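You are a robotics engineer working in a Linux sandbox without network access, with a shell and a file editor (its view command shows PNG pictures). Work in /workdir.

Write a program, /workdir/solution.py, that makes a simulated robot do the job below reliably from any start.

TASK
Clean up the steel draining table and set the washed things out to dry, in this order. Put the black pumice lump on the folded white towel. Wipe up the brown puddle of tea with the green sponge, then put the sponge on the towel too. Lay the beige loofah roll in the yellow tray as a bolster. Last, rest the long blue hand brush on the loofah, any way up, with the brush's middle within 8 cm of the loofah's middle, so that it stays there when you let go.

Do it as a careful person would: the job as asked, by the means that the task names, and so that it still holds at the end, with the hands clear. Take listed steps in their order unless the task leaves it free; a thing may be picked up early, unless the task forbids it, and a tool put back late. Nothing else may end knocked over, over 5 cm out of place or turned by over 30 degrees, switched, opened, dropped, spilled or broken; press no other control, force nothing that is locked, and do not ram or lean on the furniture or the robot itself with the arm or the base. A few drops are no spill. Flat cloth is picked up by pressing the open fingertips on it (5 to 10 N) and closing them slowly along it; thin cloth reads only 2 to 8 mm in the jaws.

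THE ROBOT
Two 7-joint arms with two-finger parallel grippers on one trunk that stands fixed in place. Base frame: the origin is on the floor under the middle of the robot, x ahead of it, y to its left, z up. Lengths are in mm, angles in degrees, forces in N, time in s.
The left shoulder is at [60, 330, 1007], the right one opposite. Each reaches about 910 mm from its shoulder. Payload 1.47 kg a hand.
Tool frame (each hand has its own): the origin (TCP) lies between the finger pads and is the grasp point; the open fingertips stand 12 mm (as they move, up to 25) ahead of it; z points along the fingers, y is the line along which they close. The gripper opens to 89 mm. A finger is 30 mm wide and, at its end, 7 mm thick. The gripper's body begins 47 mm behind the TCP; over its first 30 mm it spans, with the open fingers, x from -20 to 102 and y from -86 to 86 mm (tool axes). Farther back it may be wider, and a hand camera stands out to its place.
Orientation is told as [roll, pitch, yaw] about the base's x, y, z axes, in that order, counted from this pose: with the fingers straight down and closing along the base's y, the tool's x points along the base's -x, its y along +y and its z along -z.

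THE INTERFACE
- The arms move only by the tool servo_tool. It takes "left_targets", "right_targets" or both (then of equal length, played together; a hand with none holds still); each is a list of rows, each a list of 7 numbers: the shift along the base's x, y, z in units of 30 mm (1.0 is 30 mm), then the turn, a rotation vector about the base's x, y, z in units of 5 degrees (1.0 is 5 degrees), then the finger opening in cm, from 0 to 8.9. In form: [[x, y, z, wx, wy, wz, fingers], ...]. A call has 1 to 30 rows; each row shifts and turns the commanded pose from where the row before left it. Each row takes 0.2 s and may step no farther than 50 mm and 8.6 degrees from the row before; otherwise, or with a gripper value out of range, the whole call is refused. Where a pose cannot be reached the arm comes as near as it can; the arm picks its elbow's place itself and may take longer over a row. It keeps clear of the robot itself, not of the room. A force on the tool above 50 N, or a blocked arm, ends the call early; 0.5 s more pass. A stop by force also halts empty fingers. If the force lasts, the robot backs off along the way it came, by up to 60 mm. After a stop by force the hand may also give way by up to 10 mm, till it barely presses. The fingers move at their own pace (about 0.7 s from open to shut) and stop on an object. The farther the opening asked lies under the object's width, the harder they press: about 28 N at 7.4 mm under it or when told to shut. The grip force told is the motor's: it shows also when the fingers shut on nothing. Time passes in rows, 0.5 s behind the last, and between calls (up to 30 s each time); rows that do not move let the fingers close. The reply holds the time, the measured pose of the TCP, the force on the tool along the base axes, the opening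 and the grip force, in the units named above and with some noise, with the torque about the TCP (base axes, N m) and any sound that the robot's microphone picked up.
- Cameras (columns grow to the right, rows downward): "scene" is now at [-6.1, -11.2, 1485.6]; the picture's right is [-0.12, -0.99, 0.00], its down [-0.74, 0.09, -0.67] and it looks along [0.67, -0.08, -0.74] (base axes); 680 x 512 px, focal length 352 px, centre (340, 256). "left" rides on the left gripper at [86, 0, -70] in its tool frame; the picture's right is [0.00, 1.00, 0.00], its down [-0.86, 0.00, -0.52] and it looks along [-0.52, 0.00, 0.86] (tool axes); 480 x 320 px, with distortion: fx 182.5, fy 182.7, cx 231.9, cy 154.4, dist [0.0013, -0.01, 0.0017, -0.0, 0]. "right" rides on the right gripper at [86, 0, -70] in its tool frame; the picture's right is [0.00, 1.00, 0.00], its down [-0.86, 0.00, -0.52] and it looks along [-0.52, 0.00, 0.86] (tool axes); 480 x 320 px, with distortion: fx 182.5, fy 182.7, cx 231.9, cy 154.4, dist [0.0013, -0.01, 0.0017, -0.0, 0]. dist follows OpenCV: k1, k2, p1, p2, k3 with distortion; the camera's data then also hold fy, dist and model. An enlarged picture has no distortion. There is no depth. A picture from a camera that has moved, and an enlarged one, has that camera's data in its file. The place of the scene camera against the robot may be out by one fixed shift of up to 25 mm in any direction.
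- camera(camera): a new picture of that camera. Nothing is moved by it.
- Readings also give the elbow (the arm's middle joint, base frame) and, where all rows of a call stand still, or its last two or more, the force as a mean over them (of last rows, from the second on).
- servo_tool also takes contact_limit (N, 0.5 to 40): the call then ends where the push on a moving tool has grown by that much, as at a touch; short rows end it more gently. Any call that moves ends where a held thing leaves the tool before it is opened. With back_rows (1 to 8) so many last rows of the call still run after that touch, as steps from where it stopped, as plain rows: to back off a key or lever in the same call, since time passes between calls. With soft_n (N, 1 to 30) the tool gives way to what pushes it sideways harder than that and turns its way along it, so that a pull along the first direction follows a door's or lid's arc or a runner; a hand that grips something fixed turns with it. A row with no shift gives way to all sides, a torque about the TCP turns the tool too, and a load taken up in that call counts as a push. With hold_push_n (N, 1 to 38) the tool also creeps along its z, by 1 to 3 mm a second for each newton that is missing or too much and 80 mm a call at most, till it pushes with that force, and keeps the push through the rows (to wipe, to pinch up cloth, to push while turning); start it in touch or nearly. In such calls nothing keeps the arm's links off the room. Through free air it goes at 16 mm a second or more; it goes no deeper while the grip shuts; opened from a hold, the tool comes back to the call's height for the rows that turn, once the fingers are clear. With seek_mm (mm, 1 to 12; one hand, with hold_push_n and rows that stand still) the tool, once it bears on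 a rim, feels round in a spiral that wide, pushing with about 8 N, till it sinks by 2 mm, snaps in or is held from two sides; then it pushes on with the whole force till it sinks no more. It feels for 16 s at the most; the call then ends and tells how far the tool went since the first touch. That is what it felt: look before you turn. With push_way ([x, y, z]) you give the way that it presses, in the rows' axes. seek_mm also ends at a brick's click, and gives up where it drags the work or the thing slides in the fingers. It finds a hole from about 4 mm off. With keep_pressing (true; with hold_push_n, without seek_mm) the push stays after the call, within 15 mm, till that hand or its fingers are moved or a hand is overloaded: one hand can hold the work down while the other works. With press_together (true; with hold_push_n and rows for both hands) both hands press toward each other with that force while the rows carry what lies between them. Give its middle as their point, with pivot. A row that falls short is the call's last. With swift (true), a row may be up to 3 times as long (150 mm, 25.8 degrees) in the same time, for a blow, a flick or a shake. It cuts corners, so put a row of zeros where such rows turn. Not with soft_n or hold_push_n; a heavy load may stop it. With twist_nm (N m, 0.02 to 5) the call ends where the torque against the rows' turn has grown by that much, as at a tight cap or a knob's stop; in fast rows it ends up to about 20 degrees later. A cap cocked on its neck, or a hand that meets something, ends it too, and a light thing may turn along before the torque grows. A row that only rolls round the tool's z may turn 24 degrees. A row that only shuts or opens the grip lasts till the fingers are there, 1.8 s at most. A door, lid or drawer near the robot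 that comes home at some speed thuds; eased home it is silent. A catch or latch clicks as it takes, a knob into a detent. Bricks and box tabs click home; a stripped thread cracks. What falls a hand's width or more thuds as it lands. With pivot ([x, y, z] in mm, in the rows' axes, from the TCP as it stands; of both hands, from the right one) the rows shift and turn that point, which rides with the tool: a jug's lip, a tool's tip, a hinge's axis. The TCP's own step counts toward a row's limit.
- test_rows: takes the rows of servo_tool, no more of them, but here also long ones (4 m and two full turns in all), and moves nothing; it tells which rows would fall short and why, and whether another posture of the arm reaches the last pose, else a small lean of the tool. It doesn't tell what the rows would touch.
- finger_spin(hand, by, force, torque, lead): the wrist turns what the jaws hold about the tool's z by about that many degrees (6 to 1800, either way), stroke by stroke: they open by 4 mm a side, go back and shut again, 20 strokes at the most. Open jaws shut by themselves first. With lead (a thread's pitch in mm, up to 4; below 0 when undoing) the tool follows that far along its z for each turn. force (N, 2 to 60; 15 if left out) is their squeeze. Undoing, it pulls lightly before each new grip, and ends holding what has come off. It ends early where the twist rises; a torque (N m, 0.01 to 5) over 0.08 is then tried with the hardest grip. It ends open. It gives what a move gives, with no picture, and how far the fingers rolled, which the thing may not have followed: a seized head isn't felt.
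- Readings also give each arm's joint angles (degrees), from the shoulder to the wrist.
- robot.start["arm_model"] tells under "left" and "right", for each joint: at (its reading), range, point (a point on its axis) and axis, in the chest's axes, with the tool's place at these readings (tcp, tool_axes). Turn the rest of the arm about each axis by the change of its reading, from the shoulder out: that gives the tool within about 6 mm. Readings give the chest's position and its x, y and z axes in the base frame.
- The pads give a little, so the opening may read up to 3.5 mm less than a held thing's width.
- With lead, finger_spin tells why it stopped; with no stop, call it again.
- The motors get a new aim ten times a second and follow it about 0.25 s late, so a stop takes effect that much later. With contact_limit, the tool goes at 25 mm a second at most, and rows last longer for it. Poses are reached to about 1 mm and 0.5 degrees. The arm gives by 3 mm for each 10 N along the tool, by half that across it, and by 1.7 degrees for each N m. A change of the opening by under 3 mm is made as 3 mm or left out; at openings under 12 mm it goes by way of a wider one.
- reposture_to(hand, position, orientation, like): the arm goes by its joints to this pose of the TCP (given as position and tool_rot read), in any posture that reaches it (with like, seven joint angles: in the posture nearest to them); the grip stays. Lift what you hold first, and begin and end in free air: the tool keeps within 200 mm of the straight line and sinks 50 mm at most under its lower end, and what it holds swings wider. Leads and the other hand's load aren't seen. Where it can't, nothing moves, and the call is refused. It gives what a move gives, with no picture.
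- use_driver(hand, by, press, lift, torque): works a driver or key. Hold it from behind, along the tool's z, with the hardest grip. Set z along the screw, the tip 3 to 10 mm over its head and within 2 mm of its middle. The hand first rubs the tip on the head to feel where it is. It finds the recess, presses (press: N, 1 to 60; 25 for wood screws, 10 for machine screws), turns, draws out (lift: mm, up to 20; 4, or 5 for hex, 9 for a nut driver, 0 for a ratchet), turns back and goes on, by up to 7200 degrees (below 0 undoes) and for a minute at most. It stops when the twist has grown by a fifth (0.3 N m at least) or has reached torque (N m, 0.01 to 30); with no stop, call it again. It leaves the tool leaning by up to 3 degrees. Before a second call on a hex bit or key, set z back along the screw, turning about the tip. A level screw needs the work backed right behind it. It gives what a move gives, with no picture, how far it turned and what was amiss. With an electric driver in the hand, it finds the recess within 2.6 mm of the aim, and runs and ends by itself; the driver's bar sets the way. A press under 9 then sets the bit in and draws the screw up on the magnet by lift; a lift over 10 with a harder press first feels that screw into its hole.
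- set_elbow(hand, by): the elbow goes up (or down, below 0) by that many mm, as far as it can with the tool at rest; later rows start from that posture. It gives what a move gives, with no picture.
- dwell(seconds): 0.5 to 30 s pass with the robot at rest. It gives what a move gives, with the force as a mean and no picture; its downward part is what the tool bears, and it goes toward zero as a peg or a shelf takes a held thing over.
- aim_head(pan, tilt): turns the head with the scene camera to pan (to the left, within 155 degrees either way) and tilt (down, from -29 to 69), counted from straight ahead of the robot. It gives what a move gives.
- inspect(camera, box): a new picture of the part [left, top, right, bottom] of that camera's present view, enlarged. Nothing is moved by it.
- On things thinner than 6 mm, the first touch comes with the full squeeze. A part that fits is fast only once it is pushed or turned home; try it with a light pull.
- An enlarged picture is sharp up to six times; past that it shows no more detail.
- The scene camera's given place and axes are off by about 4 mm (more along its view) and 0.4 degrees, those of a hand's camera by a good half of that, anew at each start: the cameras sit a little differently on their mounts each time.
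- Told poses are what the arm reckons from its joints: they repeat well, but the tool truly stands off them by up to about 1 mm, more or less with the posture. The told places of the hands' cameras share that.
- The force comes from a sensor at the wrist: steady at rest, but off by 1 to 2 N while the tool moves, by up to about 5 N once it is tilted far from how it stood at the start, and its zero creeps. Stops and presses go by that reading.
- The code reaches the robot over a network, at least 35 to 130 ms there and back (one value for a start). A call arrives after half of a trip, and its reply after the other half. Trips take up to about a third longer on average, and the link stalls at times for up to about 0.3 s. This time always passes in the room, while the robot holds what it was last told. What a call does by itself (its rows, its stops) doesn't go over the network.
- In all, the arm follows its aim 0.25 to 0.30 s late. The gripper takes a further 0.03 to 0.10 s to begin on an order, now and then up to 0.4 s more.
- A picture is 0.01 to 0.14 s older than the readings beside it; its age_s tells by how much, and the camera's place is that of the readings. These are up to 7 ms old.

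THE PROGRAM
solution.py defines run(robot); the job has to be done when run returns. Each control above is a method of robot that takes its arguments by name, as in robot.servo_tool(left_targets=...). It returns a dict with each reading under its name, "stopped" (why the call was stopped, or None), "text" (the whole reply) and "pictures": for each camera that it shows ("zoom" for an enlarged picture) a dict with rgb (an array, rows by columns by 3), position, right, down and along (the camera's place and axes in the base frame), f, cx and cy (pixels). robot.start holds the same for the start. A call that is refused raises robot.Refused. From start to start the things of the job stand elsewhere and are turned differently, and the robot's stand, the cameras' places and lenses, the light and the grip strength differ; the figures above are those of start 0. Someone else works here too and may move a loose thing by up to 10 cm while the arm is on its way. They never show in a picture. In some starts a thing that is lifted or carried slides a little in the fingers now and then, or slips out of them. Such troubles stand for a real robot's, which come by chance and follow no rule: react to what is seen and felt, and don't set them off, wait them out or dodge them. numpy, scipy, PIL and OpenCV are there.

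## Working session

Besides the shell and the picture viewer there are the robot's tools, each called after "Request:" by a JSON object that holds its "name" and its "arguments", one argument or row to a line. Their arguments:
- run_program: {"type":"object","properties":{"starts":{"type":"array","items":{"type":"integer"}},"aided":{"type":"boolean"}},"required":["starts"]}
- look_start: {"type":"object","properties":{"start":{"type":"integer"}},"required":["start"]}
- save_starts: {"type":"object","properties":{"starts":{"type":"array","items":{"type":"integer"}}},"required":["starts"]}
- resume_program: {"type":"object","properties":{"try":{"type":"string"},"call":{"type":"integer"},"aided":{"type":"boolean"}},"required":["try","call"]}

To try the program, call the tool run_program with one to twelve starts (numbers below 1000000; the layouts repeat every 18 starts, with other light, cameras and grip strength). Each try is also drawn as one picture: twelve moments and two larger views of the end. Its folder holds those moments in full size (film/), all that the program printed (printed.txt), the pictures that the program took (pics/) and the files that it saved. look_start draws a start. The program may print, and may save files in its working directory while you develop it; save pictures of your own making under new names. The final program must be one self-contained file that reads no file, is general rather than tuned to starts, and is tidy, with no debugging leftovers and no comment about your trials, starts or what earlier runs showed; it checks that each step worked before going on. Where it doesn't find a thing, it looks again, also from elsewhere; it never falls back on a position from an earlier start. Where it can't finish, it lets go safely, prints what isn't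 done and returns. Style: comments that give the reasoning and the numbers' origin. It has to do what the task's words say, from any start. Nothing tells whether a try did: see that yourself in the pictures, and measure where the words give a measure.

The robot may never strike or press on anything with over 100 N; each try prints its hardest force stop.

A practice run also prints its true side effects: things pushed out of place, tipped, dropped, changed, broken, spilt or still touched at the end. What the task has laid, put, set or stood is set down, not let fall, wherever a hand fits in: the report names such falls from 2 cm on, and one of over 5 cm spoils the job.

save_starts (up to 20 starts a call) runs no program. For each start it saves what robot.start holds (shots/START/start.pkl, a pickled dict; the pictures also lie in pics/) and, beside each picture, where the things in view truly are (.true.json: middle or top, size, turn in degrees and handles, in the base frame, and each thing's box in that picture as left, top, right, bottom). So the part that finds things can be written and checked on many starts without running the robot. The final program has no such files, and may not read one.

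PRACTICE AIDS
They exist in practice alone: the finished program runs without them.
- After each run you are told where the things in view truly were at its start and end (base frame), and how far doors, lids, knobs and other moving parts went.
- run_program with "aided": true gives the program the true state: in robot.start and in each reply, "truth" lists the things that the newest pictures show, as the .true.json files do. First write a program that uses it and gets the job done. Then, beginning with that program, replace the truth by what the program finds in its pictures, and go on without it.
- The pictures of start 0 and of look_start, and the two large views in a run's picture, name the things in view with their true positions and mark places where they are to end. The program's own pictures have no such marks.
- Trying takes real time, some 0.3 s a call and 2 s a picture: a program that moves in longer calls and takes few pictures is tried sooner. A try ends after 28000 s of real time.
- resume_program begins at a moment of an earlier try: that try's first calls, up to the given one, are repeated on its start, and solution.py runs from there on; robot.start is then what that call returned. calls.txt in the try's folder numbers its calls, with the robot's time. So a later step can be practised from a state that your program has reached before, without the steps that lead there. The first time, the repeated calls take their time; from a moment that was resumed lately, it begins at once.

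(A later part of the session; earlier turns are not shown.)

```bash
cd /workdir && cat src/c_vision.py
```

```text
# ---------------------------------------------------------------------------------------------------
# Seeing
# ---------------------------------------------------------------------------------------------------

def band(value, limits, soft):
    """+1 well inside the limits, 0 on them, -1 well outside."""
    return np.clip(np.minimum(value - limits[0], limits[1] - value) / soft, -1, 1)


class View:
    """One picture, free of distortion and colour cast, with what the robot hides in it marked."""

    def __init__(self, picture, in_the_way, from_head, shift=(0, 0, 0)):
        self.from_head = from_head
        rgb, f = picture["rgb"], picture["f"]
        self.lens = np.array([[f, 0, picture["cx"] - 0.5], [0, picture.get("fy", f), picture["cy"] - 0.5], [0, 0, 1]])
        if "dist" in picture:
            rgb = cv2.undistort(rgb, self.lens, np.asarray(picture["dist"], float))
        self.rgb = rgb
        self.axes = np.array([picture["right"], picture["down"], picture["along"]], float)
        self.position = np.asarray(picture["position"], float) + shift
        self.size = np.array(rgb.shape[1::-1])
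        self.clear = rgb.any(2)
        self.hide(in_the_way)

        # Ratios of the channels do not depend on the shading. The steel, the tiles and the sink are grey
        # and fill most of any view, so the commonest ratio is the colour cast. The 8 tames dark noise.
        log = np.log(cv2.GaussianBlur(rgb.astype(np.float32), (0, 0), 0.7) + 8)
        chroma = log[..., [0, 2]] - log[..., [1]]
        sample = chroma[self.clear & (log[..., 1] > np.log(60)) & (log.max(2) < np.log(245))][::5]
        cast = np.zeros(2, np.float32)
        for radius in (0.25, 0.15, 0.1, 0.05, 0.05):
            near = sample[np.linalg.norm(sample - cast, axis=1) < radius]
            cast = np.median(near, 0) if len(near) else cast
        self.chroma, self.light = chroma - cast, log[..., 1]
        self.saturation = np.linalg.norm(self.chroma, axis=2)
        self.hue = wrap(np.degrees(np.arctan2(self.chroma[..., 0], -self.chroma[..., 1])) + 90) - 90

    def hide(self, solids):
        self.clear &= self.mask(solids, grow=2) == 0

    def set_table(self, table):
        """Mark the table top and measure brightness against its bare steel (the part without glare)."""
        self.on_table = self.mask([carried(table, ROOM[0].skin * (1, 1, 0))]) > 0
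        steel = self.light[self.on_table & self.clear & (self.saturation < 0.1)]
        self.brightness = self.light - np.percentile(steel if len(steel) > 200 else self.light, 25)
        self.matches = {}

    def project(self, points):
        seen = (np.asarray(points) - self.position) @ self.axes.T
        seen[..., 2] = np.maximum(seen[..., 2], 15)
        return (seen / seen[..., 2:] @ self.lens.T)[..., :2]

    def unproject(self, pixels, height):
        """Where the lines of sight through these pixels reach a height."""
        rays = np.c_[pixels, np.ones(len(pixels))] @ np.linalg.inv(self.lens).T @ self.axes
        return self.position + rays * (height - self.position[2]) / np.minimum(rays[:, 2:], -1e-3)

    def scale(self, point):
        """Millimetres for each pixel at a point."""
        return max((point - self.position) @ self.axes[2], 50) / self.lens[0, 0]

    def outlines(self, solids):
        solids = [points for points in solids if ((points - self.position) @ self.axes[2]).max() > 20]
        return [cv2.convexHull(self.project(points).astype(np.float32))[:, 0] for points in solids]

    def mask(self, solids, grow=0):
        mask = fill(self.outlines(solids), np.zeros(2, int), self.size)
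        return cv2.dilate(mask, np.ones((2 * grow + 1,) * 2, np.uint8))

    def match(self, colour):
        """From +1 where a pixel has the colour to -1 where it has not."""
        if colour not in self.matches:
            self.matches[colour] = np.minimum.reduce([
                band(self.hue, colour.hue, 1.7 / (self.saturation + 0.01)),    # pale colours have a vague hue
                band(self.saturation, colour.saturation, 0.06),
                band(self.brightness, np.log(colour.brightness), 0.2)]).astype(np.float32)
        return self.matches[colour]


def fill(outlines, low, high):
    """The pixels from low to high that lie within any of the outlines (drawn to a sixteenth of a pixel)."""
    mask = np.zeros((high - low)[::-1], np.uint8)
    for outline in outlines:
        cv2.fillConvexPoly(mask, np.round((outline - low) * 16).astype(np.int32), 1, shift=4)
    return mask


def skins(boxes, pose):
    return [carried(pose, box.skin) for box in boxes]


def find_table(view):
    """The rectangle of the table's size, round the sponge or tray, that has the most contrast on its sides."""
    cell = 6.0
    steps = np.arange(-200, 1400, cell), np.arange(-1000, 1000, cell)
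    grid = np.stack([*np.meshgrid(*steps, indexing="ij"), np.full((len(steps[0]), len(steps[1])), TOP)], -1)
    vivid = (view.saturation > 0.35) & ((np.abs(view.hue + 40) < 20) | (np.abs(view.hue - 25) < 8))
    layers = np.dstack([view.light, 3 * view.chroma, vivid]).astype(np.float32)
    layers[~view.clear] = np.nan
    depth, width = np.round(TABLE / cell).astype(int)

    def best_at(yaw):
        points = carried(frame(yaw=yaw), grid)
        plan = cv2.remap(layers, view.project(points).astype(np.float32), None, cv2.INTER_LINEAR,
                         borderValue=(np.nan,) * 4)
        score = 0
        for axis, length, reach in ((0, width, depth // 2), (1, depth, width // 2)):
            change = np.roll(plan[..., :3], -1, axis) - np.roll(plan[..., :3], 1, axis)
            # Hidden parts count as a middling edge; the camera's unknown shift may scale the plan by 4 %.
            edge = np.nan_to_num(np.minimum(np.linalg.norm(change, axis=2), 0.3), nan=0.1)
            edge = cv2.blur(edge, (length, 1) if axis == 0 else (1, length))
            edge = cv2.dilate(edge, np.ones((5, 1) if axis == 0 else (1, 5), np.uint8))
            score = score + np.roll(edge, reach, axis) + np.roll(edge, -reach, axis)
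        things = cv2.blur(np.nan_to_num(plan[..., 3]), (width, depth))
        facing = (grid[..., 0] > TABLE[0] / 2) & (np.abs(grid[..., 1]) < TABLE[1] / 2)   # robot at its front
        score = (score + np.minimum(things, 0.08) * 4) * (things > 0.01) * facing
        best = np.unravel_index(np.argmax(cv2.GaussianBlur(score, (0, 0), 1.5)), score.shape)
        return score[best], yaw, points[best]

    _, yaw, _ = max(map(best_at, range(-80, 81, 2)), key=lambda found: found[0])
    score, yaw, middle = max(map(best_at, yaw + np.arange(-2, 2.1, 0.5)), key=lambda found: found[0])
    return frame(middle, yaw), score


# fit: how much of the outline's visible area has the thing's colour, from -1 to 1.
# seen: how much of the outline is visible, summed over the views.
Sighting = namedtuple("Sighting", "pose fit seen")
FREEDOMS = ("x", "y", "z", "roll", "pitch", "yaw")
ON_THE_FLAT = ("x", "y", "yaw")


def within(view, evidence, solids):
    """The evidence within the solids' outline, the number of pixels with any, and the outline's area."""
    outlines = view.outlines(solids)
    if not outlines:
        return 0, 0, 1
    corners = np.vstack(outlines)
    low = np.clip(corners.min(0), 0, view.size).astype(int)
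    high = np.clip(corners.max(0) + 2, 0, view.size).astype(int)
    if (high <= low).any():
        return 0, 0, 1
    inside = evidence[low[1]:high[1], low[0]:high[0]][fill(outlines, low, high) > 0]
    return inside.sum(), np.count_nonzero(inside), max(sum(map(cv2.contourArea, outlines)), 1)


class Fitter:
    """Lays a thing's outline over the pixels of its colour in several views at once."""

    # Things that account for pixels which have another thing's colour, or which hide it.
    MISLEADING = {"loofah": ["brush"], "tray": ["brush"], "pumice": ["dispenser", "cup"], "towel": ["pumice"]}

    def __init__(self, name, views, others):
        self.name, self.shape, self.views, self.evidence = name, SHAPES[name], views, []
        for view in views:
            evidence = view.match(self.shape.colour).copy()
            # What may stand in front of the thing says nothing about it.
            for cover in {GREEN, BLUE, CYAN} | ({BEIGE} if name == "tray" else set()):
                if cover != self.shape.colour:
                    evidence[(view.match(cover) > 0) & (evidence < 0)] = 0
            for other in set(self.MISLEADING.get(name, [])) & set(others):
                evidence[view.mask(skins(SHAPES[other].solid, others[other]), grow=2) > 0] = 0
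            if name in ("towel", "pumice"):      # off the table there are white tiles and dark corners
                evidence[~view.on_table & (evidence > 0)] = 0
            self.evidence.append(evidence * view.clear)

    def sums(self, pose):
        solids = [carried(pose, points) for points in self.shape.painted]
        return np.array([within(view, evidence, solids) for view, evidence in zip(self.views, self.evidence)])

    def weights(self, pose):
        """Square millimetres for each pixel at table height, so that near and far views count alike."""
        return np.array([min(view.scale(view.unproject(view.project(pose[None, :3, 3]), TOP)[0]),
                             1.5 * view.scale(pose[:3, 3])) ** 2 for view in self.views])

    def score(self, pose):
        """For choosing between poses. The brush's blue alone looks much the same whichever way up it is."""
        evidence = self.sums(pose)[:, 0]
        if self.name == "brush":
            evidence = evidence + [0.3 * within(view, np.maximum(view.match(STRAW), 0) * view.clear,
                                                skins([BRISTLES], pose))[0] for view in self.views]
        return evidence @ self.weights(pose)

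    def judge(self, pose):
        sums = self.sums(pose)
        evidence, visible, _ = self.weights(pose) @ sums
        return Sighting(pose, evidence / max(visible, 1), np.minimum(sums[:, 1] / sums[:, 2], 1).sum())

    def refine(self, pose, free=ON_THE_FLAT, axes=np.eye(3), step=8.0):
        """Pattern search in some of the six freedoms, along and about the given axes."""
        weights = self.weights(pose)
        reach = np.abs(self.shape.painted[0]).max()
        best = self.sums(pose)[:, 0] @ weights
        while step > 0.3:
            before = best
            for index, sign in product(map(FREEDOMS.index, free), (1, -1)):
                move, trial = axes[:, index % 3] * sign * step, pose.copy()
                if index < 3:
                    trial[:3, 3] += move
                else:       # a turn that moves the thing's ends by the step
                    trial[:3, :3] = cv2.Rodrigues(move / reach)[0] @ pose[:3, :3]
                score = self.sums(trial)[:, 0] @ weights
                if score > best + 2 * step:      # a slight price on moving keeps hidden ends where they were
                    pose, best = trial, score
            if best == before:
                step /= 2
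        return self.judge(pose)

    def search(self, floor):
        """Try every stance and turn at the strongest patches of the colour. floor(point) is the height
        of what a thing would lie on there, or None off the table."""
        patch = self.shape.painted[0].mean(0)
        size = np.median(np.ptp(self.shape.painted[0], axis=0))
        starts = [[] for _ in self.shape.stances]
        for view, evidence in zip(self.views, self.evidence):
            sigma = max(0.3 * size / view.scale(view.unproject([view.size / 2], TOP)[0]), 2)
            density = cv2.GaussianBlur(np.maximum(evidence, 0), (0, 0), sigma)
            peaks = np.argwhere((density == cv2.dilate(density, np.ones((9, 9), np.uint8))) & (density > 0.12))
            peaks = peaks[np.argsort(-density[tuple(peaks.T)]), ::-1][:60]
            levels = map(floor, view.unproject(peaks, TOP + self.shape.stances[0][2, 3] + patch[2] + 25))
            spots = [(pixel, level) for pixel, level in zip(peaks, levels) if level is not None]
            for (pixel, level), (lying, kept) in product(spots[:5], zip(self.shape.stances, starts)):
                trials = []
                for yaw in range(0, self.shape.period, 15):
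                    pose = frame(level * UP, yaw) @ lying
                    middle = carried(pose, [patch])[0]
                    pose = shifted(pose, view.unproject([pixel], middle[2])[0] - middle)
                    trials.append((self.sums(pose)[:, 0] @ self.weights(pose), pose))
                kept += sorted(trials, key=lambda trial: -trial[0])[:3]
        found = [self.refine(pose, step=16) for trials in starts
                 for _, pose in sorted(trials, key=lambda trial: -trial[0])[:6]]
        found = [sighting for sighting in found if floor(sighting.pose[:3, 3]) is not None]
        return max(found, key=lambda sighting: self.score(sighting.pose), default=None)


def camera_shift(camera, pairs):
    """The shift of the head's camera that brings the places where it sees things on to those where the
    hands' cameras see them. Raising the camera draws every place towards it."""
    rows, gaps = [], []
    for by_head, by_hand in pairs:
        sight = by_head - camera
        rows.append(np.c_[np.eye(2), -sight[:2] / sight[2]])
        gaps.append((by_hand - by_head)[:2])
    rows, gaps, trust = np.array(rows), np.array(gaps), np.ones(len(pairs))
    for _ in range(10):     # a pair is good to about 4 mm; one that is far off has been moved or mistaken
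        weighted = rows * trust[:, None, None]
        shift = np.linalg.solve(np.einsum("nij,nik->jk", weighted, rows) + np.eye(3) * (4 / 15) ** 2,
                                np.einsum("nij,ni->j", weighted, gaps))
        trust = 1 / (1 + (np.linalg.norm(rows @ shift - gaps, axis=1) / 6) ** 2)
    return shift
```

```bash
cd /workdir && cat src/d_world.py src/f_goals.py src/g_body.py
```

```text
class World:
    """Where the table, the things and the tea are believed to be."""

    def __init__(self, table):
        self.table = table
        self.poses = {}
        self.fresh = set()               # the things that the latest look confirmed
        self.wet = np.zeros((0, 3))      # points of the puddle

    def on_table(self, points, margin=0.0):
        return (np.abs(local(self.table, points)[..., :2]) < TABLE / 2 - margin).all()

    def over(self, name, points, margin=0.0):
        """Whether points lie within the footprint of the towel, the tray or the loofah."""
        half = np.abs(SHAPES[name].painted[0]).max(0)[:2]
        return name in self.poses and (np.abs(local(self.poses[name], points)[..., :2]) < half - margin).all()

    def near_tea(self, points, margin):
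        return (np.linalg.norm(self.wet[::7, None, :2] - points[:, :2], axis=-1) < margin).any()

    def floor(self, name, point):
        """The height of what the named thing would lie on at a point, or None off the table."""
        if name not in ("towel", "tray", "dispenser"):
            if self.over("towel", point, 10):
                return TOWEL_TOP
            if self.over("tray", point, 10):
                return TRAY_FLOOR
        return TOP if self.on_table(point, -15) else None

    def lose(self, name):
        self.poses.pop(name, None)
        self.fresh.discard(name)

    def stance_of(self, name):
        return max(SHAPES[name].stances, key=lambda lying: lying[2, :3] @ self.poses[name][2, :3])

    def update(self, views, held=None):
        """Follow each thing from where it was, and search the whole table for it too: it may have been moved."""
        self.fresh = set()
        for name in SHAPES:
            usable = [view for view in views if view.from_head or name not in HEAD_ONLY]
            if name == held or not usable:
                continue
            fitter = Fitter(name, usable, self.poses)
            best = fitter.search(lambda point: self.floor(name, point))
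            if name in self.poses:
                there = fitter.judge(self.poses[name])
                followed = fitter.refine(self.poses[name])
                if followed.seen < 0.8 and there.fit > followed.fit - 0.2:      # a glimpse improves nothing
                    followed = there
                # Where the old place is hidden, only a plain view of the thing near by proves that it has moved.
                hidden = there.seen < 0.5 and there.fit > -0.5
                if best is None or fitter.score(best.pose) < 1.08 * fitter.score(followed.pose) or hidden and (
                        best.fit < 0.75 or best.seen < 0.9 or apart(best.pose, there.pose)[0] > 130):
                    best = followed
            if best is not None and best.fit > 0.45 and best.seen > 0.4:
                self.poses[name] = self.facing_the_room(best.pose) if name == "dispenser" else best.pose
                self.fresh.add(name)

    def facing_the_room(self, pose):
        """The spout looks the same from both ends; the dispenser's body is at the end by the wall."""
        if pose[:3, 0] @ self.table[:3, 0] > 0:
            return pose
        return pose @ frame(SPOUT.middle * (2, 2, 0), 180)

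    def tea(self, view):
        """The patches of tea in a view, plainest first, and the part of the table that the view shows.
        Both are points on the table top, 2 mm apart."""
        steps = [np.arange(-size / 2 + 8, size / 2 - 8, 2.0) for size in TABLE]
        grid = carried(self.table, np.stack(np.meshgrid(*steps, [0.0], indexing="ij"), -1)[:, :, 0])
        covered = view.mask([points for name, pose in self.poses.items()
                             for points in skins(SHAPES[name].solid, pose)], grow=4) > 0
        layers = np.dstack([view.chroma[..., 0] - view.chroma[..., 1], view.clear & ~covered]).astype(np.float32)
        plan = cv2.remap(layers, view.project(grid).astype(np.float32), None, cv2.INTER_LINEAR)
        warmth, bare = cv2.GaussianBlur(plan[..., 0], (0, 0), 0.7), plan[..., 1] > 0.99

        # An opening with a 100 mm disc takes a puddle away and leaves the tint of the steel round it.
        disc, cross = cv2.getStructuringElement(cv2.MORPH_ELLIPSE, (51, 51)), np.ones((3, 3), np.uint8)
        rise = warmth - cv2.morphologyEx(np.where(bare, warmth, 0.7).astype(np.float32), cv2.MORPH_OPEN, disc)
        # The steel mirrors the yellow things in the same brown, but softly. Over two cells the warmth
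        # changes by 0.14 or more at the edge of tea and by 0.07 at most at that of a mirror image.
        sharpness = (cv2.morphologyEx(warmth, cv2.MORPH_GRADIENT, cross) - 0.09) * bare
        patches = []
        for level in (0.09, 0.13, 0.18, 0.24):
            count, labels, stats, _ = cv2.connectedComponentsWithStats(((rise > level) & bare).astype(np.uint8))
            for label in np.flatnonzero(stats[1:, cv2.CC_STAT_AREA] >= 6) + 1:
                patch = labels == label
                rim = cv2.morphologyEx(patch.astype(np.uint8), cv2.MORPH_GRADIENT, cross) > 0
                patches.append((sharpness[rim].sum(), patch))
        taken, found = np.zeros_like(bare), []
        for score, patch in sorted(patches, key=lambda entry: -entry[0]):
            if score > 0 and not taken[patch].any():
                taken |= patch
                found.append(grid[patch])
        return found, grid[bare]


def on_towel(world, name):
    """Places on either half of the towel, so that the pumice and the sponge each get one."""
    towel, lying = world.poses["towel"], world.stance_of(name)
    return [Goal(frame((*carried(towel, [(x, y, 0)])[0, :2], TOWEL_TOP), yaw) @ lying, TOWEL_TOP,
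                 ((abs(x) - 48) / 12) ** 2 + (y / 16) ** 2)
            for x in (-62, -48, -34, 34, 48, 62) for y in (-20, 0, 20) for yaw in range(0, 360, 15)]


def on_loofah(loofah):
    """The brush on its flat back, along the roll. Its centre of mass is then close to the roll's middle and
    its own middle some 70 mm from there. Its handle clears the tray, so the loofah alone bears it."""
    level = frame(loofah[:3, 3], bearing(loofah[:3, 0]))
    return [Goal(level @ frame(yaw=yaw) @ frame((-38, 0, 30.5 + 24), roll=180), loofah[2, 3] + 30.5, 0)
            for yaw in (0, 180)]


def in_tray(world):
    """The loofah in the tray's middle, slanted a little if that makes it easier to lay the brush on it."""
    tray, goals = world.poses["tray"], []
    tools = np.array([grip.tool for grip in grips("brush")])
    own = np.array([grip.cost for grip in grips("brush")])
    for slant in (0, -8, 8, -16, 16):
        pose = frame((*tray[:2, 3], TRAY_FLOOR + 30.5), bearing(tray[:3, 0]) + slant)
        brush = np.array([goal.pose for goal in on_loofah(pose)])
        later = min(12, *((strain(hand, brush, tools).min(1) + own).min() for hand in HANDS))
        goals += [Goal(pose @ frame(yaw=yaw, roll=roll), TRAY_FLOOR, (slant / 10) ** 2 + later / 2 + abs(roll) / 30)
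                  for yaw in (0, 180) for roll in (0, -15, 15, -30, 30)]
    least = min(goal.cost for goal in goals)
    return [goal._replace(cost=goal.cost - least) for goal in goals]


# ---------------------------------------------------------------------------------------------------
# The robot
# ---------------------------------------------------------------------------------------------------

class Mishap(Exception):
    """Something went wrong that a fresh look and a new plan may mend."""


class Body:
    """The arms, fingers and cameras, in terms of poses."""

    def __init__(self, robot):
        self.robot, self.state = robot, robot.start
        self.opening = dict.fromkeys(HANDS, OPEN)      # as asked for
        self.head_shift = np.zeros(3)

    def tool(self, hand):
        roll, pitch, yaw = self.state[f"{hand}_tool_rot"]
        return frame(self.state[f"{hand}_position"], yaw, pitch, roll) @ FLIP

    def twist(self, hand):
        return self.state[f"{hand}_joint angles"][6] * (1 if hand == "left" else -1)

    def width(self, hand):
        return self.state[f"{hand}_opening"]

    def gripping(self, hand):
        """The jaws are never told to shut fully, so they press only on something. The sponge gives 7 N."""
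        return self.state[f"{hand}_grasp_force"] > 2.5

    def rows(self, hand, poses):
        return [[*((b - a)[:3, 3] / 30).tolist(),
                 *(Rotation.from_matrix(b[:3, :3] @ a[:3, :3].T).as_rotvec(degrees=True) / 5).tolist(),
                 self.opening[hand] / 10] for a, b in zip(poses, poses[1:])]

    def follow(self, paths, **options):
        """Move one hand or both through lists of poses. Returns why that ended early, or None."""
        length = max(map(len, paths.values()))
        rows = {hand: self.rows(hand, poses + poses[-1:] * (length - len(poses))) for hand, poses in paths.items()}
        for first in range(0, length - 1, 30):
            self.state = self.robot.servo_tool(**{f"{hand}_targets": rows[hand][first:first + 30] for hand in rows},
                                               **options)
            if self.state["stopped"]:
                return self.state["stopped"]
        return None

    def swing(self, paths):
        """Follow long paths with the elbows up. An arm lets its elbow drift sideways as the hand leans
        over, and the drying rack hangs only 240 mm beside the right shoulder, at the elbow's height."""
        leaning = max(np.linalg.norm(coordinates(poses[-1])[3:6] - coordinates(poses[0])[3:6])
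                      for poses in paths.values())
        length = max(map(len, paths.values())) - 1
        stride = int(np.ceil(length / max(np.ceil(leaning / 30), 1)))
        for first in range(0, length, stride):
            stopped = self.follow({hand: poses[min(first, len(poses) - 1):first + stride + 1]
                                   for hand, poses in paths.items()})
            if stopped:
                return stopped
            for hand in paths:
                across = np.cross(backed(self.tool(hand), 247)[:3, 3] - SHOULDER[hand], UP)
                if abs((self.state[f"{hand}_elbow"] - SHOULDER[hand]) @ across) > 75 * np.linalg.norm(across):
                    self.state = self.robot.set_elbow(hand=hand, by=120)
                    if self.state["stopped"]:
                        return self.state["stopped"]
        return None

    def line(self, hand, goal, step=32.0):
        return sweep(ends(hand, self.tool(hand), goal, self.twist(hand)), step, min(step / 2, 6.5))

    def slide(self, hand, goal, step=32.0, **options):
        return self.follow({hand: self.line(hand, goal, step)}, **options)

    def fingers(self, hand, opening):
        self.opening[hand] = float(opening)
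        self.follow({hand: [self.tool(hand)] * 3})

    def wait(self, seconds):
        self.state = self.robot.dwell(seconds=seconds)

    def view(self, camera, box=None):
        """A picture from a hand or from the head; the head's may be of a part only, enlarged."""
        if box is None:
            picture = self.robot.camera(camera=camera)["pictures"][camera]
        else:
            picture = self.robot.inspect(camera=camera, box=box)["pictures"]["zoom"]
        in_the_way = []
        for hand in HANDS:
            boxes = hand_boxes(self.width(hand))
            if hand == camera:      # it sees its own fingers and the front of its body
                in_the_way += skins(boxes[:7], self.tool(hand))
            else:
                in_the_way += skins(boxes, self.tool(hand)) + arm_solids(
                    self.robot.start["arm_model"][hand], self.state[f"{hand}_joint angles"],
                    frame(self.state["chest position"]))
        return View(picture, in_the_way, camera == "scene", self.head_shift * (camera == "scene"))
```

```bash
cd /workdir && cat src/e_plan.py
```

```text
# ---------------------------------------------------------------------------------------------------
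# Planning. All costs are on one scale: 1 is a slight drawback, 5 a serious one.
# ---------------------------------------------------------------------------------------------------

NEVER = np.inf
STAND_OFF = 90.0          # a hand comes in straight along its fingers from this far
HOVER = 60.0              # a thing comes straight down from this high: its underside clears the tray's rim
BRUSH_BALANCE = 48.0      # its centre of mass lies this far from its middle, towards the head

# tool: the TCP's pose in the thing's frame. width: the thing's width between the pads.
# squeeze: the opening to ask for.
Grip = namedtuple("Grip", "tool width squeeze cost")
Hold = namedtuple("Hold", "hand grip")
Goal = namedtuple("Goal", "pose floor cost")       # floor: the height of what the thing is to lie on
# The first hold takes the thing, the last sets it down. If they differ, the hands meet with the thing
# at the pose `meeting`.
Route = namedtuple("Route", "cost first meeting last goal")


def other(hand):
    return HANDS[1 - HANDS.index(hand)]


def backed(tool, by):
    return shifted(tool, -by * tool[:3, 2])


def lean(tool):
    return np.degrees(np.arccos(np.clip(-tool[2, 2], -1, 1)))


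def reach(hand, poses, tools):
    """Stretch and twist of an arm for each tool pose (rows) on a thing at each pose (columns).

    Stretch is the distance from the shoulder to the wrist, which lies 247 mm behind the TCP and 76 mm to
    one side; it is 649 at most. Twist is about what the last joint reads; that turns 175 either way.
    """
    shoulder = carried(inverse(poses), [SHOULDER[hand]])[:, 0]
    x, y, z = np.moveaxis(-247 * UP - carried(inverse(tools), shoulder), -1, 0)
    return np.hypot(z, np.hypot(x, y) - 76), np.degrees(np.arctan2(y, x))


def reach_of(hand, tool):
    return np.ravel(reach(hand, tool[None], np.eye(4)[None]))


def strain(hand, poses, tools, most_lean=55):
    """The cost of those postures, with room left in every limit for the moves just before and after.
    At the table a hand cannot lean by more than about 55 degrees; in the air it may."""
    stretch, twist = reach(hand, poses, tools)
    steep = -tools[:, :3, 2] @ poses[:, 2, :3].T > np.cos(np.radians(most_lean))
    possible = steep & (stretch > 270) & (stretch < 630) & (np.abs(twist) < 140)
    return np.where(possible, ((stretch - 455) / 135) ** 6 + (twist / 100) ** 4, NEVER)


def crowding(margin):
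    """The cost of passing this near to something. Places and sizes are known to about 3 mm."""
    return (max(12 - margin, 0) / 3.5) ** 2 if margin > -3 else NEVER


@lru_cache(None)
def hand_balls(opening):
    return np.vstack([box.balls() for box in hand_boxes(opening)])


@lru_cache(None)
def thing_balls(name):
    return np.vstack([box.balls() for box in SHAPES[name].solid])


def placed(pose, balls):
    return np.c_[carried(pose, balls[:, :3]), balls[:, 3]]


class Obstacles:
    """Boxes at poses, and how near a set of balls comes to them."""

    def __init__(self, solids):
        self.frames = inverse(np.array([pose @ frame(box.middle) for pose, box in solids]))
        self.radii = np.array([[box.radius] for _, box in solids])
        self.cores = np.array([[box.half - box.radius] for _, box in solids])

    def clearance(self, balls, *poses):
        balls = np.vstack([placed(pose, balls) for pose in poses])
        beyond = np.abs(carried(self.frames, balls[:, :3])) - self.cores
        distance = np.linalg.norm(np.maximum(beyond, 0), axis=-1) + np.minimum(beyond.max(-1), 0)
        return (distance - self.radii - balls[:, 3]).min()


@lru_cache(None)
def grips(name):
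    """The ways to hold a thing: at a point, from a side (roll), closing along a direction (yaw), with the
    fingers' lowest corner some depth past that point, and with the hand tilted in the plane of the pads."""
    if name == "pumice":        # tips 2 mm above the table; across its length it may twist out of the jaws
        slants = [(yaw, abs(np.sin(np.radians(yaw)))) for yaw in range(0, 360, 20)]
        ways = [((0, 0, 0), 0, yaw, 13, 42 + 12 * slant, 25, 5 * slant ** 2) for yaw, slant in slants]
    elif name == "sponge":      # pinched by a third (7 N), with 8 mm of it free below the tips to wipe with
        ways = [((0, 0, 0), roll, yaw, depth, width, 0.64 * width, 0)
                for roll, depth, width in ((0, 8, 66), (-90, 15, 32)) for yaw in (0, 180)]
    elif name == "loofah":      # round, so the tips go well past its axis
        ways = [((x, 0, 0), roll, yaw, depth, 61, 52, abs(x) / 25 + abs(roll) / 20 + (16 - depth) / 4)
                for x in (0, -25, 25) for roll in (0, -15, 15, -30, 30) for yaw in (0, 180) for depth in (16, 10)]
    else:                       # by the block; from the bristles' side the tips end 2 mm short of its back
        sides = (0, 0, 8, 36), (0, 180, 22, 36), (-7, 90, 12, 63), (-7, -90, 12, 63)
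        ways = [((x, 0, z), roll, yaw, depth, width, width - 16, ((x - BRUSH_BALANCE) / 30) ** 2 + (width > 36) * 3)
                for x in (5, 25, 48, 68, 90) for z, roll, depth, width in sides for yaw in (0, 180)]
    thing = Obstacles([(np.eye(4), box) for box in SHAPES[name].solid])
    found = []
    for (point, roll, yaw, depth, width, squeeze, cost), tilt in product(ways, (-15, 0, 12, 22, 32, 42)):
        # The middle of a pad lies 10 mm behind its tip and 15 mm from its edges.
        pad = 10 * np.cos(np.radians(tilt)) + 15 * abs(np.sin(np.radians(tilt))) - depth
        tool = backed(frame(point, roll=roll) @ frame(pad * UP, yaw, tilt) @ FLIP, fingertip(width) - 10)
        if thing.clearance(hand_balls(OPEN), tool) > 4:
            found.append(Grip(tool, width, squeeze, cost + (tilt / 32) ** 2))
    return found


def release_opening(grip):
    """Wide enough to draw off the thing: the brush's bristles flare 8 mm wider than its block."""
    return min(round(grip.width) + 20, OPEN)


def cheapest(costs, extra, patience=400):
    """The entry of an array of costs that is least once extra(*index), which is slow, is added to it."""
    best = NEVER, None
    for flat in np.argsort(costs, axis=None)[:patience]:
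        index = np.unravel_index(flat, costs.shape)
        if costs[index] >= best[0]:
            break
        best = min(best, (costs[index] + extra(*index), index), key=lambda entry: entry[0])
    return best


def coordinates(tool):
    """Position, lean from the vertical (a rotation vector) and spin. Moving evenly in these never swings
    the hand further over than it is at either end."""
    axis = np.cross(tool[:3, 2], UP)
    over = axis / max(np.linalg.norm(axis), 1e-9) * lean(tool)
    upright = Rotation.from_rotvec(-over, degrees=True).as_matrix() @ tool[:3, :3] @ FLIP[:3, :3]
    return np.r_[tool[:3, 3], over, bearing(upright[:, 0])]


def ends(hand, start, goal, twist):
    """The coordinates of two poses, with the spin going the way round that the last joint allows."""
    a, b = coordinates(start), coordinates(goal)
    twist += wrap(reach_of(hand, start)[1] - twist)
    turn = reach_of(hand, goal)[1] - twist
    b[6] = a[6] + turn + wrap(b[6] - a[6] - turn)
    return a, b


def sweep(corners, step=32.0, turn=6.5):
    """Tool poses along the lines through some coordinates, a row apart, starting and ending gently."""
    corners = np.array(corners)
    change = np.diff(corners, axis=0)
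    length = np.maximum(np.linalg.norm(change[:, :3], axis=1) / step,
                        (np.linalg.norm(change[:, 3:6], axis=1) + np.abs(change[:, 6])) / turn) + 1e-6
    count = int(np.ceil(length.sum()))
    shares = np.r_[0, 0.3, 0.7, np.ones(count - 1), 0.7, 0.3] if count > 1 else np.r_[0, 1]
    at = np.cumsum(shares) / shares.sum() * length.sum()
    poses = []
    for row in np.transpose([np.interp(at, np.r_[0, np.cumsum(length)], column) for column in corners.T]):
        pose = frame(row[:3], row[6]) @ FLIP
        pose[:3, :3] = Rotation.from_rotvec(row[3:6], degrees=True).as_matrix() @ pose[:3, :3]
        poses.append(pose)
    return poses


def into_reach(hand, tool, low=290.0, high=636.0):
    """The pose, slid on the level towards or away from the shoulder until the arm reaches it."""
    for _ in range(12):
        stretch = reach_of(hand, tool)[0]
        outwards = (backed(tool, 247)[:3, 3] - SHOULDER[hand]) * (1, 1, 0)
        tool = shifted(tool, outwards / np.linalg.norm(outwards) * (np.clip(stretch, low, high) - stretch))
    return tool


class Planner:
    """Chooses hands, grips, places and paths for one thing (or none) among all the others."""

    def __init__(self, world, name, refused=()):
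        self.world, self.name, self.refused = world, name, refused
        self.solids = [(world.table, box) for box in ROOM]
        self.solids += [(pose, box) for thing, pose in world.poses.items() if thing != name
                        for box in SHAPES[thing].solid]
        self.above = lru_cache(None)(self.above)

    def above(self, floor):
        """The obstacles for a thing on some floor: all but what it lies on and what is lower still."""
        return Obstacles([(pose, box) for pose, box in self.solids
                          if carried(pose, box.skin)[:, 2].max() > floor + 8])

    def allowed(self, hand, tool, grip, floor):
        """Whether the shut fingers stay off the floor, and the arm has not failed at this pose before."""
        balls = placed(tool, hand_balls(round(grip.width)))
        return (balls[:, 2] - balls[:, 3]).min() > floor and not any(
            hand == tried and np.less(apart(tool, pose), (30, 14)).all() for tried, pose in self.refused)

    def taking(self, hold):
        """The cost of taking the thing up, and the opening that best shares the room inside and outside."""
        pose = self.world.poses[self.name]
        tool, floor = pose @ hold.grip.tool, self.world.floor(self.name, pose[:3, 3]) or TOP
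        if not self.allowed(hold.hand, tool, hold.grip, floor):
            return NEVER, OPEN
        way_in = [backed(tool, by) for by in (0, 25, 55, STAND_OFF)]
        openings = {min(round(hold.grip.width) + spare, OPEN) for spare in (9, 13, 18, 24, 34)}
        margin, opening = max((min((opening - hold.grip.width) / 2,
                                   self.above(floor).clearance(hand_balls(opening), *way_in)), opening)
                              for opening in openings)
        return crowding(margin), opening

    def leaving(self, hold, goal):
        """The cost of setting the thing down and drawing the hand away."""
        tool, obstacles = goal.pose @ hold.grip.tool, self.above(goal.floor)
        if not self.allowed(hold.hand, tool, hold.grip, goal.floor):
            return NEVER
        ways = [tool, backed(tool, 40), backed(tool, STAND_OFF), shifted(tool, HOVER * UP)]
        return crowding(min(obstacles.clearance(hand_balls(release_opening(hold.grip)), *ways),
                            obstacles.clearance(thing_balls(self.name), goal.pose, shifted(goal.pose, HOVER * UP))))

    @staticmethod
    def sharing(given, taken):
        """The cost of two hands on one thing, the one coming in and the other going off."""
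        giver = Obstacles([(backed(given.tool, by), box) for by in (0, 40) for box in hand_boxes(OPEN - 20)])
        margin = giver.clearance(hand_balls(OPEN - 20), taken.tool, backed(taken.tool, 40))
        return crowding(margin + 3) if margin > 3 else NEVER     # the hands know each other's place to 2 mm

    def route(self, goals, hold=None, via=None):
        """The best way to one of the goals, or to a place on the table from which they are easier to reach.
        hold: how the thing is held, if it is. via: poses of which the first hand must also reach one."""
        routes = [self.one_leg(goals, hold, via)]
        if routes[0].cost > 9:       # a second grip and set-down are worth it only to avoid serious drawbacks
            relay = self.one_leg(self.staging(goals), hold, via)
            routes.append(relay._replace(cost=relay.cost + 7))
        return min(routes, key=lambda route: route.cost)

    def one_leg(self, goals, hold, via):
        ways = grips(self.name) + ([hold.grip] if hold else [])
        holds = [Hold(hand, grip) for hand in HANDS for grip in ways]
        tools, own = np.array([grip.tool for grip in ways]), np.array([way.grip.cost for way in holds])

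        def strains(poses, **limits):
            return np.vstack([strain(hand, np.array(poses), tools, **limits) for hand in HANDS])

        if not goals:
            return Route(NEVER, None, None, None, None)
        if hold:
            take = np.array([0 if way.hand == hold.hand and way.grip is hold.grip else NEVER for way in holds])
        else:
            take = own + strains([self.world.poses[self.name]])[:, 0]
            take += [self.taking(way)[0] if cost < NEVER else 0 for way, cost in zip(holds, take)]
        if via is not None:
            take += strains(via).min(1)
        leave = strains([goal.pose for goal in goals]) + [goal.cost for goal in goals]

        @lru_cache(None)
        def best_goal(k):
            return cheapest(leave[k], lambda g: self.leaving(holds[k], goals[g]), patience=40)

        def route_of(cost, first, meeting, last):
            return Route(cost, holds[first], meeting, holds[last], goals[best_goal(last)[1][0]])

        least = leave.min(1)
        cost, index = cheapest(take + least, lambda k: best_goal(k)[0] - least[k])
        best = route_of(cost, index[0], None, index[0]) if index else Route(NEVER, None, None, None, None)
        if self.name != "brush":       # nothing else has room for two hands
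            return best

        # The hands meet over the table, as low as they can: what slips then does not fall far.
        spots = list(product((-150, -80, -10), range(-200, 201, 80), (165, 205, 245)))
        turns = [frame(yaw=yaw, roll=roll) for yaw in range(0, 360, 30) for roll in range(0, 360, 30)]
        meetings = np.array([self.world.table @ shifted(turn, spot) for spot in spots for turn in turns])
        meet = strains(meetings, most_lean=98).astype(np.float32) + (meetings[:, 2, 3] - TOP - 165) / 200

        @lru_cache(None)
        def best_meeting(first, last):
            shared = self.sharing(holds[first].grip, holds[last].grip)
            cost, index = cheapest(meet[first] + meet[last] + shared, patience=30,
                                   extra=lambda m: self.meeting(meetings[m], holds[first], holds[last]))
            return cost, index and meetings[index]

        both = np.not_equal.outer(*[[way.hand for way in holds]] * 2)
        fresh = np.array([not hold or way.grip is not hold.grip for way in holds])
        pairs = np.where(both & fresh, take[:, None] + own + least + 3, NEVER)
        cost, index = cheapest(pairs, lambda first, last: best_goal(last)[0] - least[last]
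                               + best_meeting(first, last)[0], patience=1500)
        return route_of(cost, index[0], best_meeting(*index)[1], index[1]) if cost < best.cost else best

    def meeting(self, pose, *holds):
        """The cost of the hands' meeting with the thing at a pose. They keep 30 mm more room than at a grip."""
        margins = [self.above(0).clearance(thing_balls(self.name), pose)]
        for hand, grip in holds:
            tool = pose @ grip.tool
            if not self.allowed(hand, tool, grip, TOP) or reach_of(hand, backed(tool, STAND_OFF))[0] < 310:
                return NEVER
            margins.append(self.above(0).clearance(hand_balls(OPEN - 20), tool, backed(tool, STAND_OFF)))
        return crowding(min(margins) - 30)

    def staging(self, goals=None):
        """Free, dry places on the table, costed by how easily the goals are reached from them."""
        shape, balls, obstacles = SHAPES[self.name], thing_balls(self.name), self.above(TOP)
        # The brush lies on its bristles or its back; the others stay the way up that they are.
        lying = shape.stances[:2] if self.name == "brush" else [self.world.stance_of(self.name)]
        places = []
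        for x, y, yaw in product(range(-220, 221, 40), range(-320, 321, 40), range(0, 360, 30)):
            for way_up in lying:
                pose = self.world.table @ frame((x, y, 0), yaw) @ way_up
                corners = carried(pose, shape.solid[0].skin[::8])
                if self.world.on_table(corners, 45) and not self.world.near_tea(corners, 30):
                    room = obstacles.clearance(balls[::3], pose)
                    if room > 20:
                        places.append(Goal(pose, TOP, max(70 - room, 0) / 15))
        if not goals or not places:
            return places
        tools, own = np.array([grip.tool for grip in grips(self.name)]), [grip.cost for grip in grips(self.name)]
        onward = np.full(len(places), NEVER)
        for hand in HANDS:
            leave = strain(hand, np.array([goal.pose for goal in goals]), tools) + [goal.cost for goal in goals]
            take = strain(hand, np.array([place.pose for place in places]), tools)
            onward = np.minimum(onward, (take + (leave.min(1) + own)[:, None]).min(0))
        return [place._replace(cost=place.cost + cost) for place, cost in zip(places, onward) if cost < NEVER]

    def strokes(self, hold, wet):
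        """Lanes for the sponge (each a list of its poses) that cover the wet points and touch nothing."""
        lying, obstacles = self.world.stance_of("sponge"), self.above(TOP)
        balls = np.vstack([placed(hold.grip.tool, hand_balls(round(hold.grip.width))), thing_balls("sponge")])
        best = NEVER, []
        for yaw, inset in product(range(0, 360, 15), (28, 38)):
            axes = frame(wet.mean(0), bearing(self.world.table[:3, 0]) + yaw)
            points = local(axes, wet)[:, :2]
            low, high = points.min(0), points.max(0)
            spread = max((high[0] - low[0]) / 2 - inset, 5)
            missed, lanes, cost = np.ones(len(wet), bool), [], 0
            for x in (low[0] + high[0]) / 2 + np.linspace(-spread, spread, 2 + int(spread // 30)):
                ys = np.arange(low[1] - 20, high[1] + 30, 10)
                poses = np.array([axes @ frame((x, y, 0)) @ lying for y in ys])
                strains = strain(hold.hand, poses, hold.grip.tool[None])[0]
                free = [effort < NEVER and self.world.on_table(pose[:3, 3], 30)
                        and obstacles.clearance(balls, pose) > 7 for pose, effort in zip(poses, strains)]
                run = max(np.split(np.arange(len(ys)), np.flatnonzero(np.diff(free)) + 1),
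                          key=lambda part: len(part) * free[part[0]])
                if free[run[0]]:
                    lanes.append(poses[run])
                    cost = max(cost, strains[run].max() + (len(ys) - len(run)) / 4)
                    # The pinched sponge is 100 x 44 mm; count on 8 mm less all round.
                    missed &= (np.abs(points[:, 0] - x) > 42) | (points[:, 1] < ys[run[0]] - 14) \
                        | (points[:, 1] > ys[run[-1]] + 14)
            # Strokes along the table's front edge push no tea over it.
            cost += 60 * missed.mean() + inset / 50 + abs(np.sin(np.radians(yaw)))
            if lanes and cost < best[0]:
                best = cost, lanes
        return best[1]

    def path(self, hand, start, goal, twist, balls, more_solids):
        """Tool poses from start to goal that keep the balls (in the tool's frame) 25 mm from everything,
        or as near to that as the two ends allow. The lowest and straightest such way is taken."""
        obstacles = Obstacles(self.solids + more_solids)
        a, b = ends(hand, start, goal, twist)
        room = [obstacles.clearance(balls, pose) for pose in (start, goal)]
        low, high = np.sort([290, 636, reach_of(hand, start)[0], reach_of(hand, goal)[0]])[[0, -1]]
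        best = -NEVER, None
        for lift, back in sorted(product((None, 0, 35, 70, 105, 140, 180), (0, 60, 130)),
                                 key=lambda way: (way[0] or 0) + 2 * way[1]):
            pull = np.r_[-back * self.world.table[:3, 0], np.zeros(4)]
            over_a, over_b = a.copy(), b.copy()
            if lift is not None:
                over_a[2] = over_b[2] = max(a[2], b[2]) + lift
            poses = [into_reach(hand, pose, low, high)
                     for pose in sweep([a, over_a, over_a + pull, over_b + pull, over_b, b])]
            spare = min(obstacles.clearance(balls, pose) - min(
                25, *(near + 0.3 * np.linalg.norm((pose - end)[:2, 3]) for near, end in zip(room, (start, goal))))
                for pose in poses)
            best = max(best, (spare, poses), key=lambda entry: entry[0])
            if spare > -2:
                break
        return best[1] if best[0] > -15 else None
```

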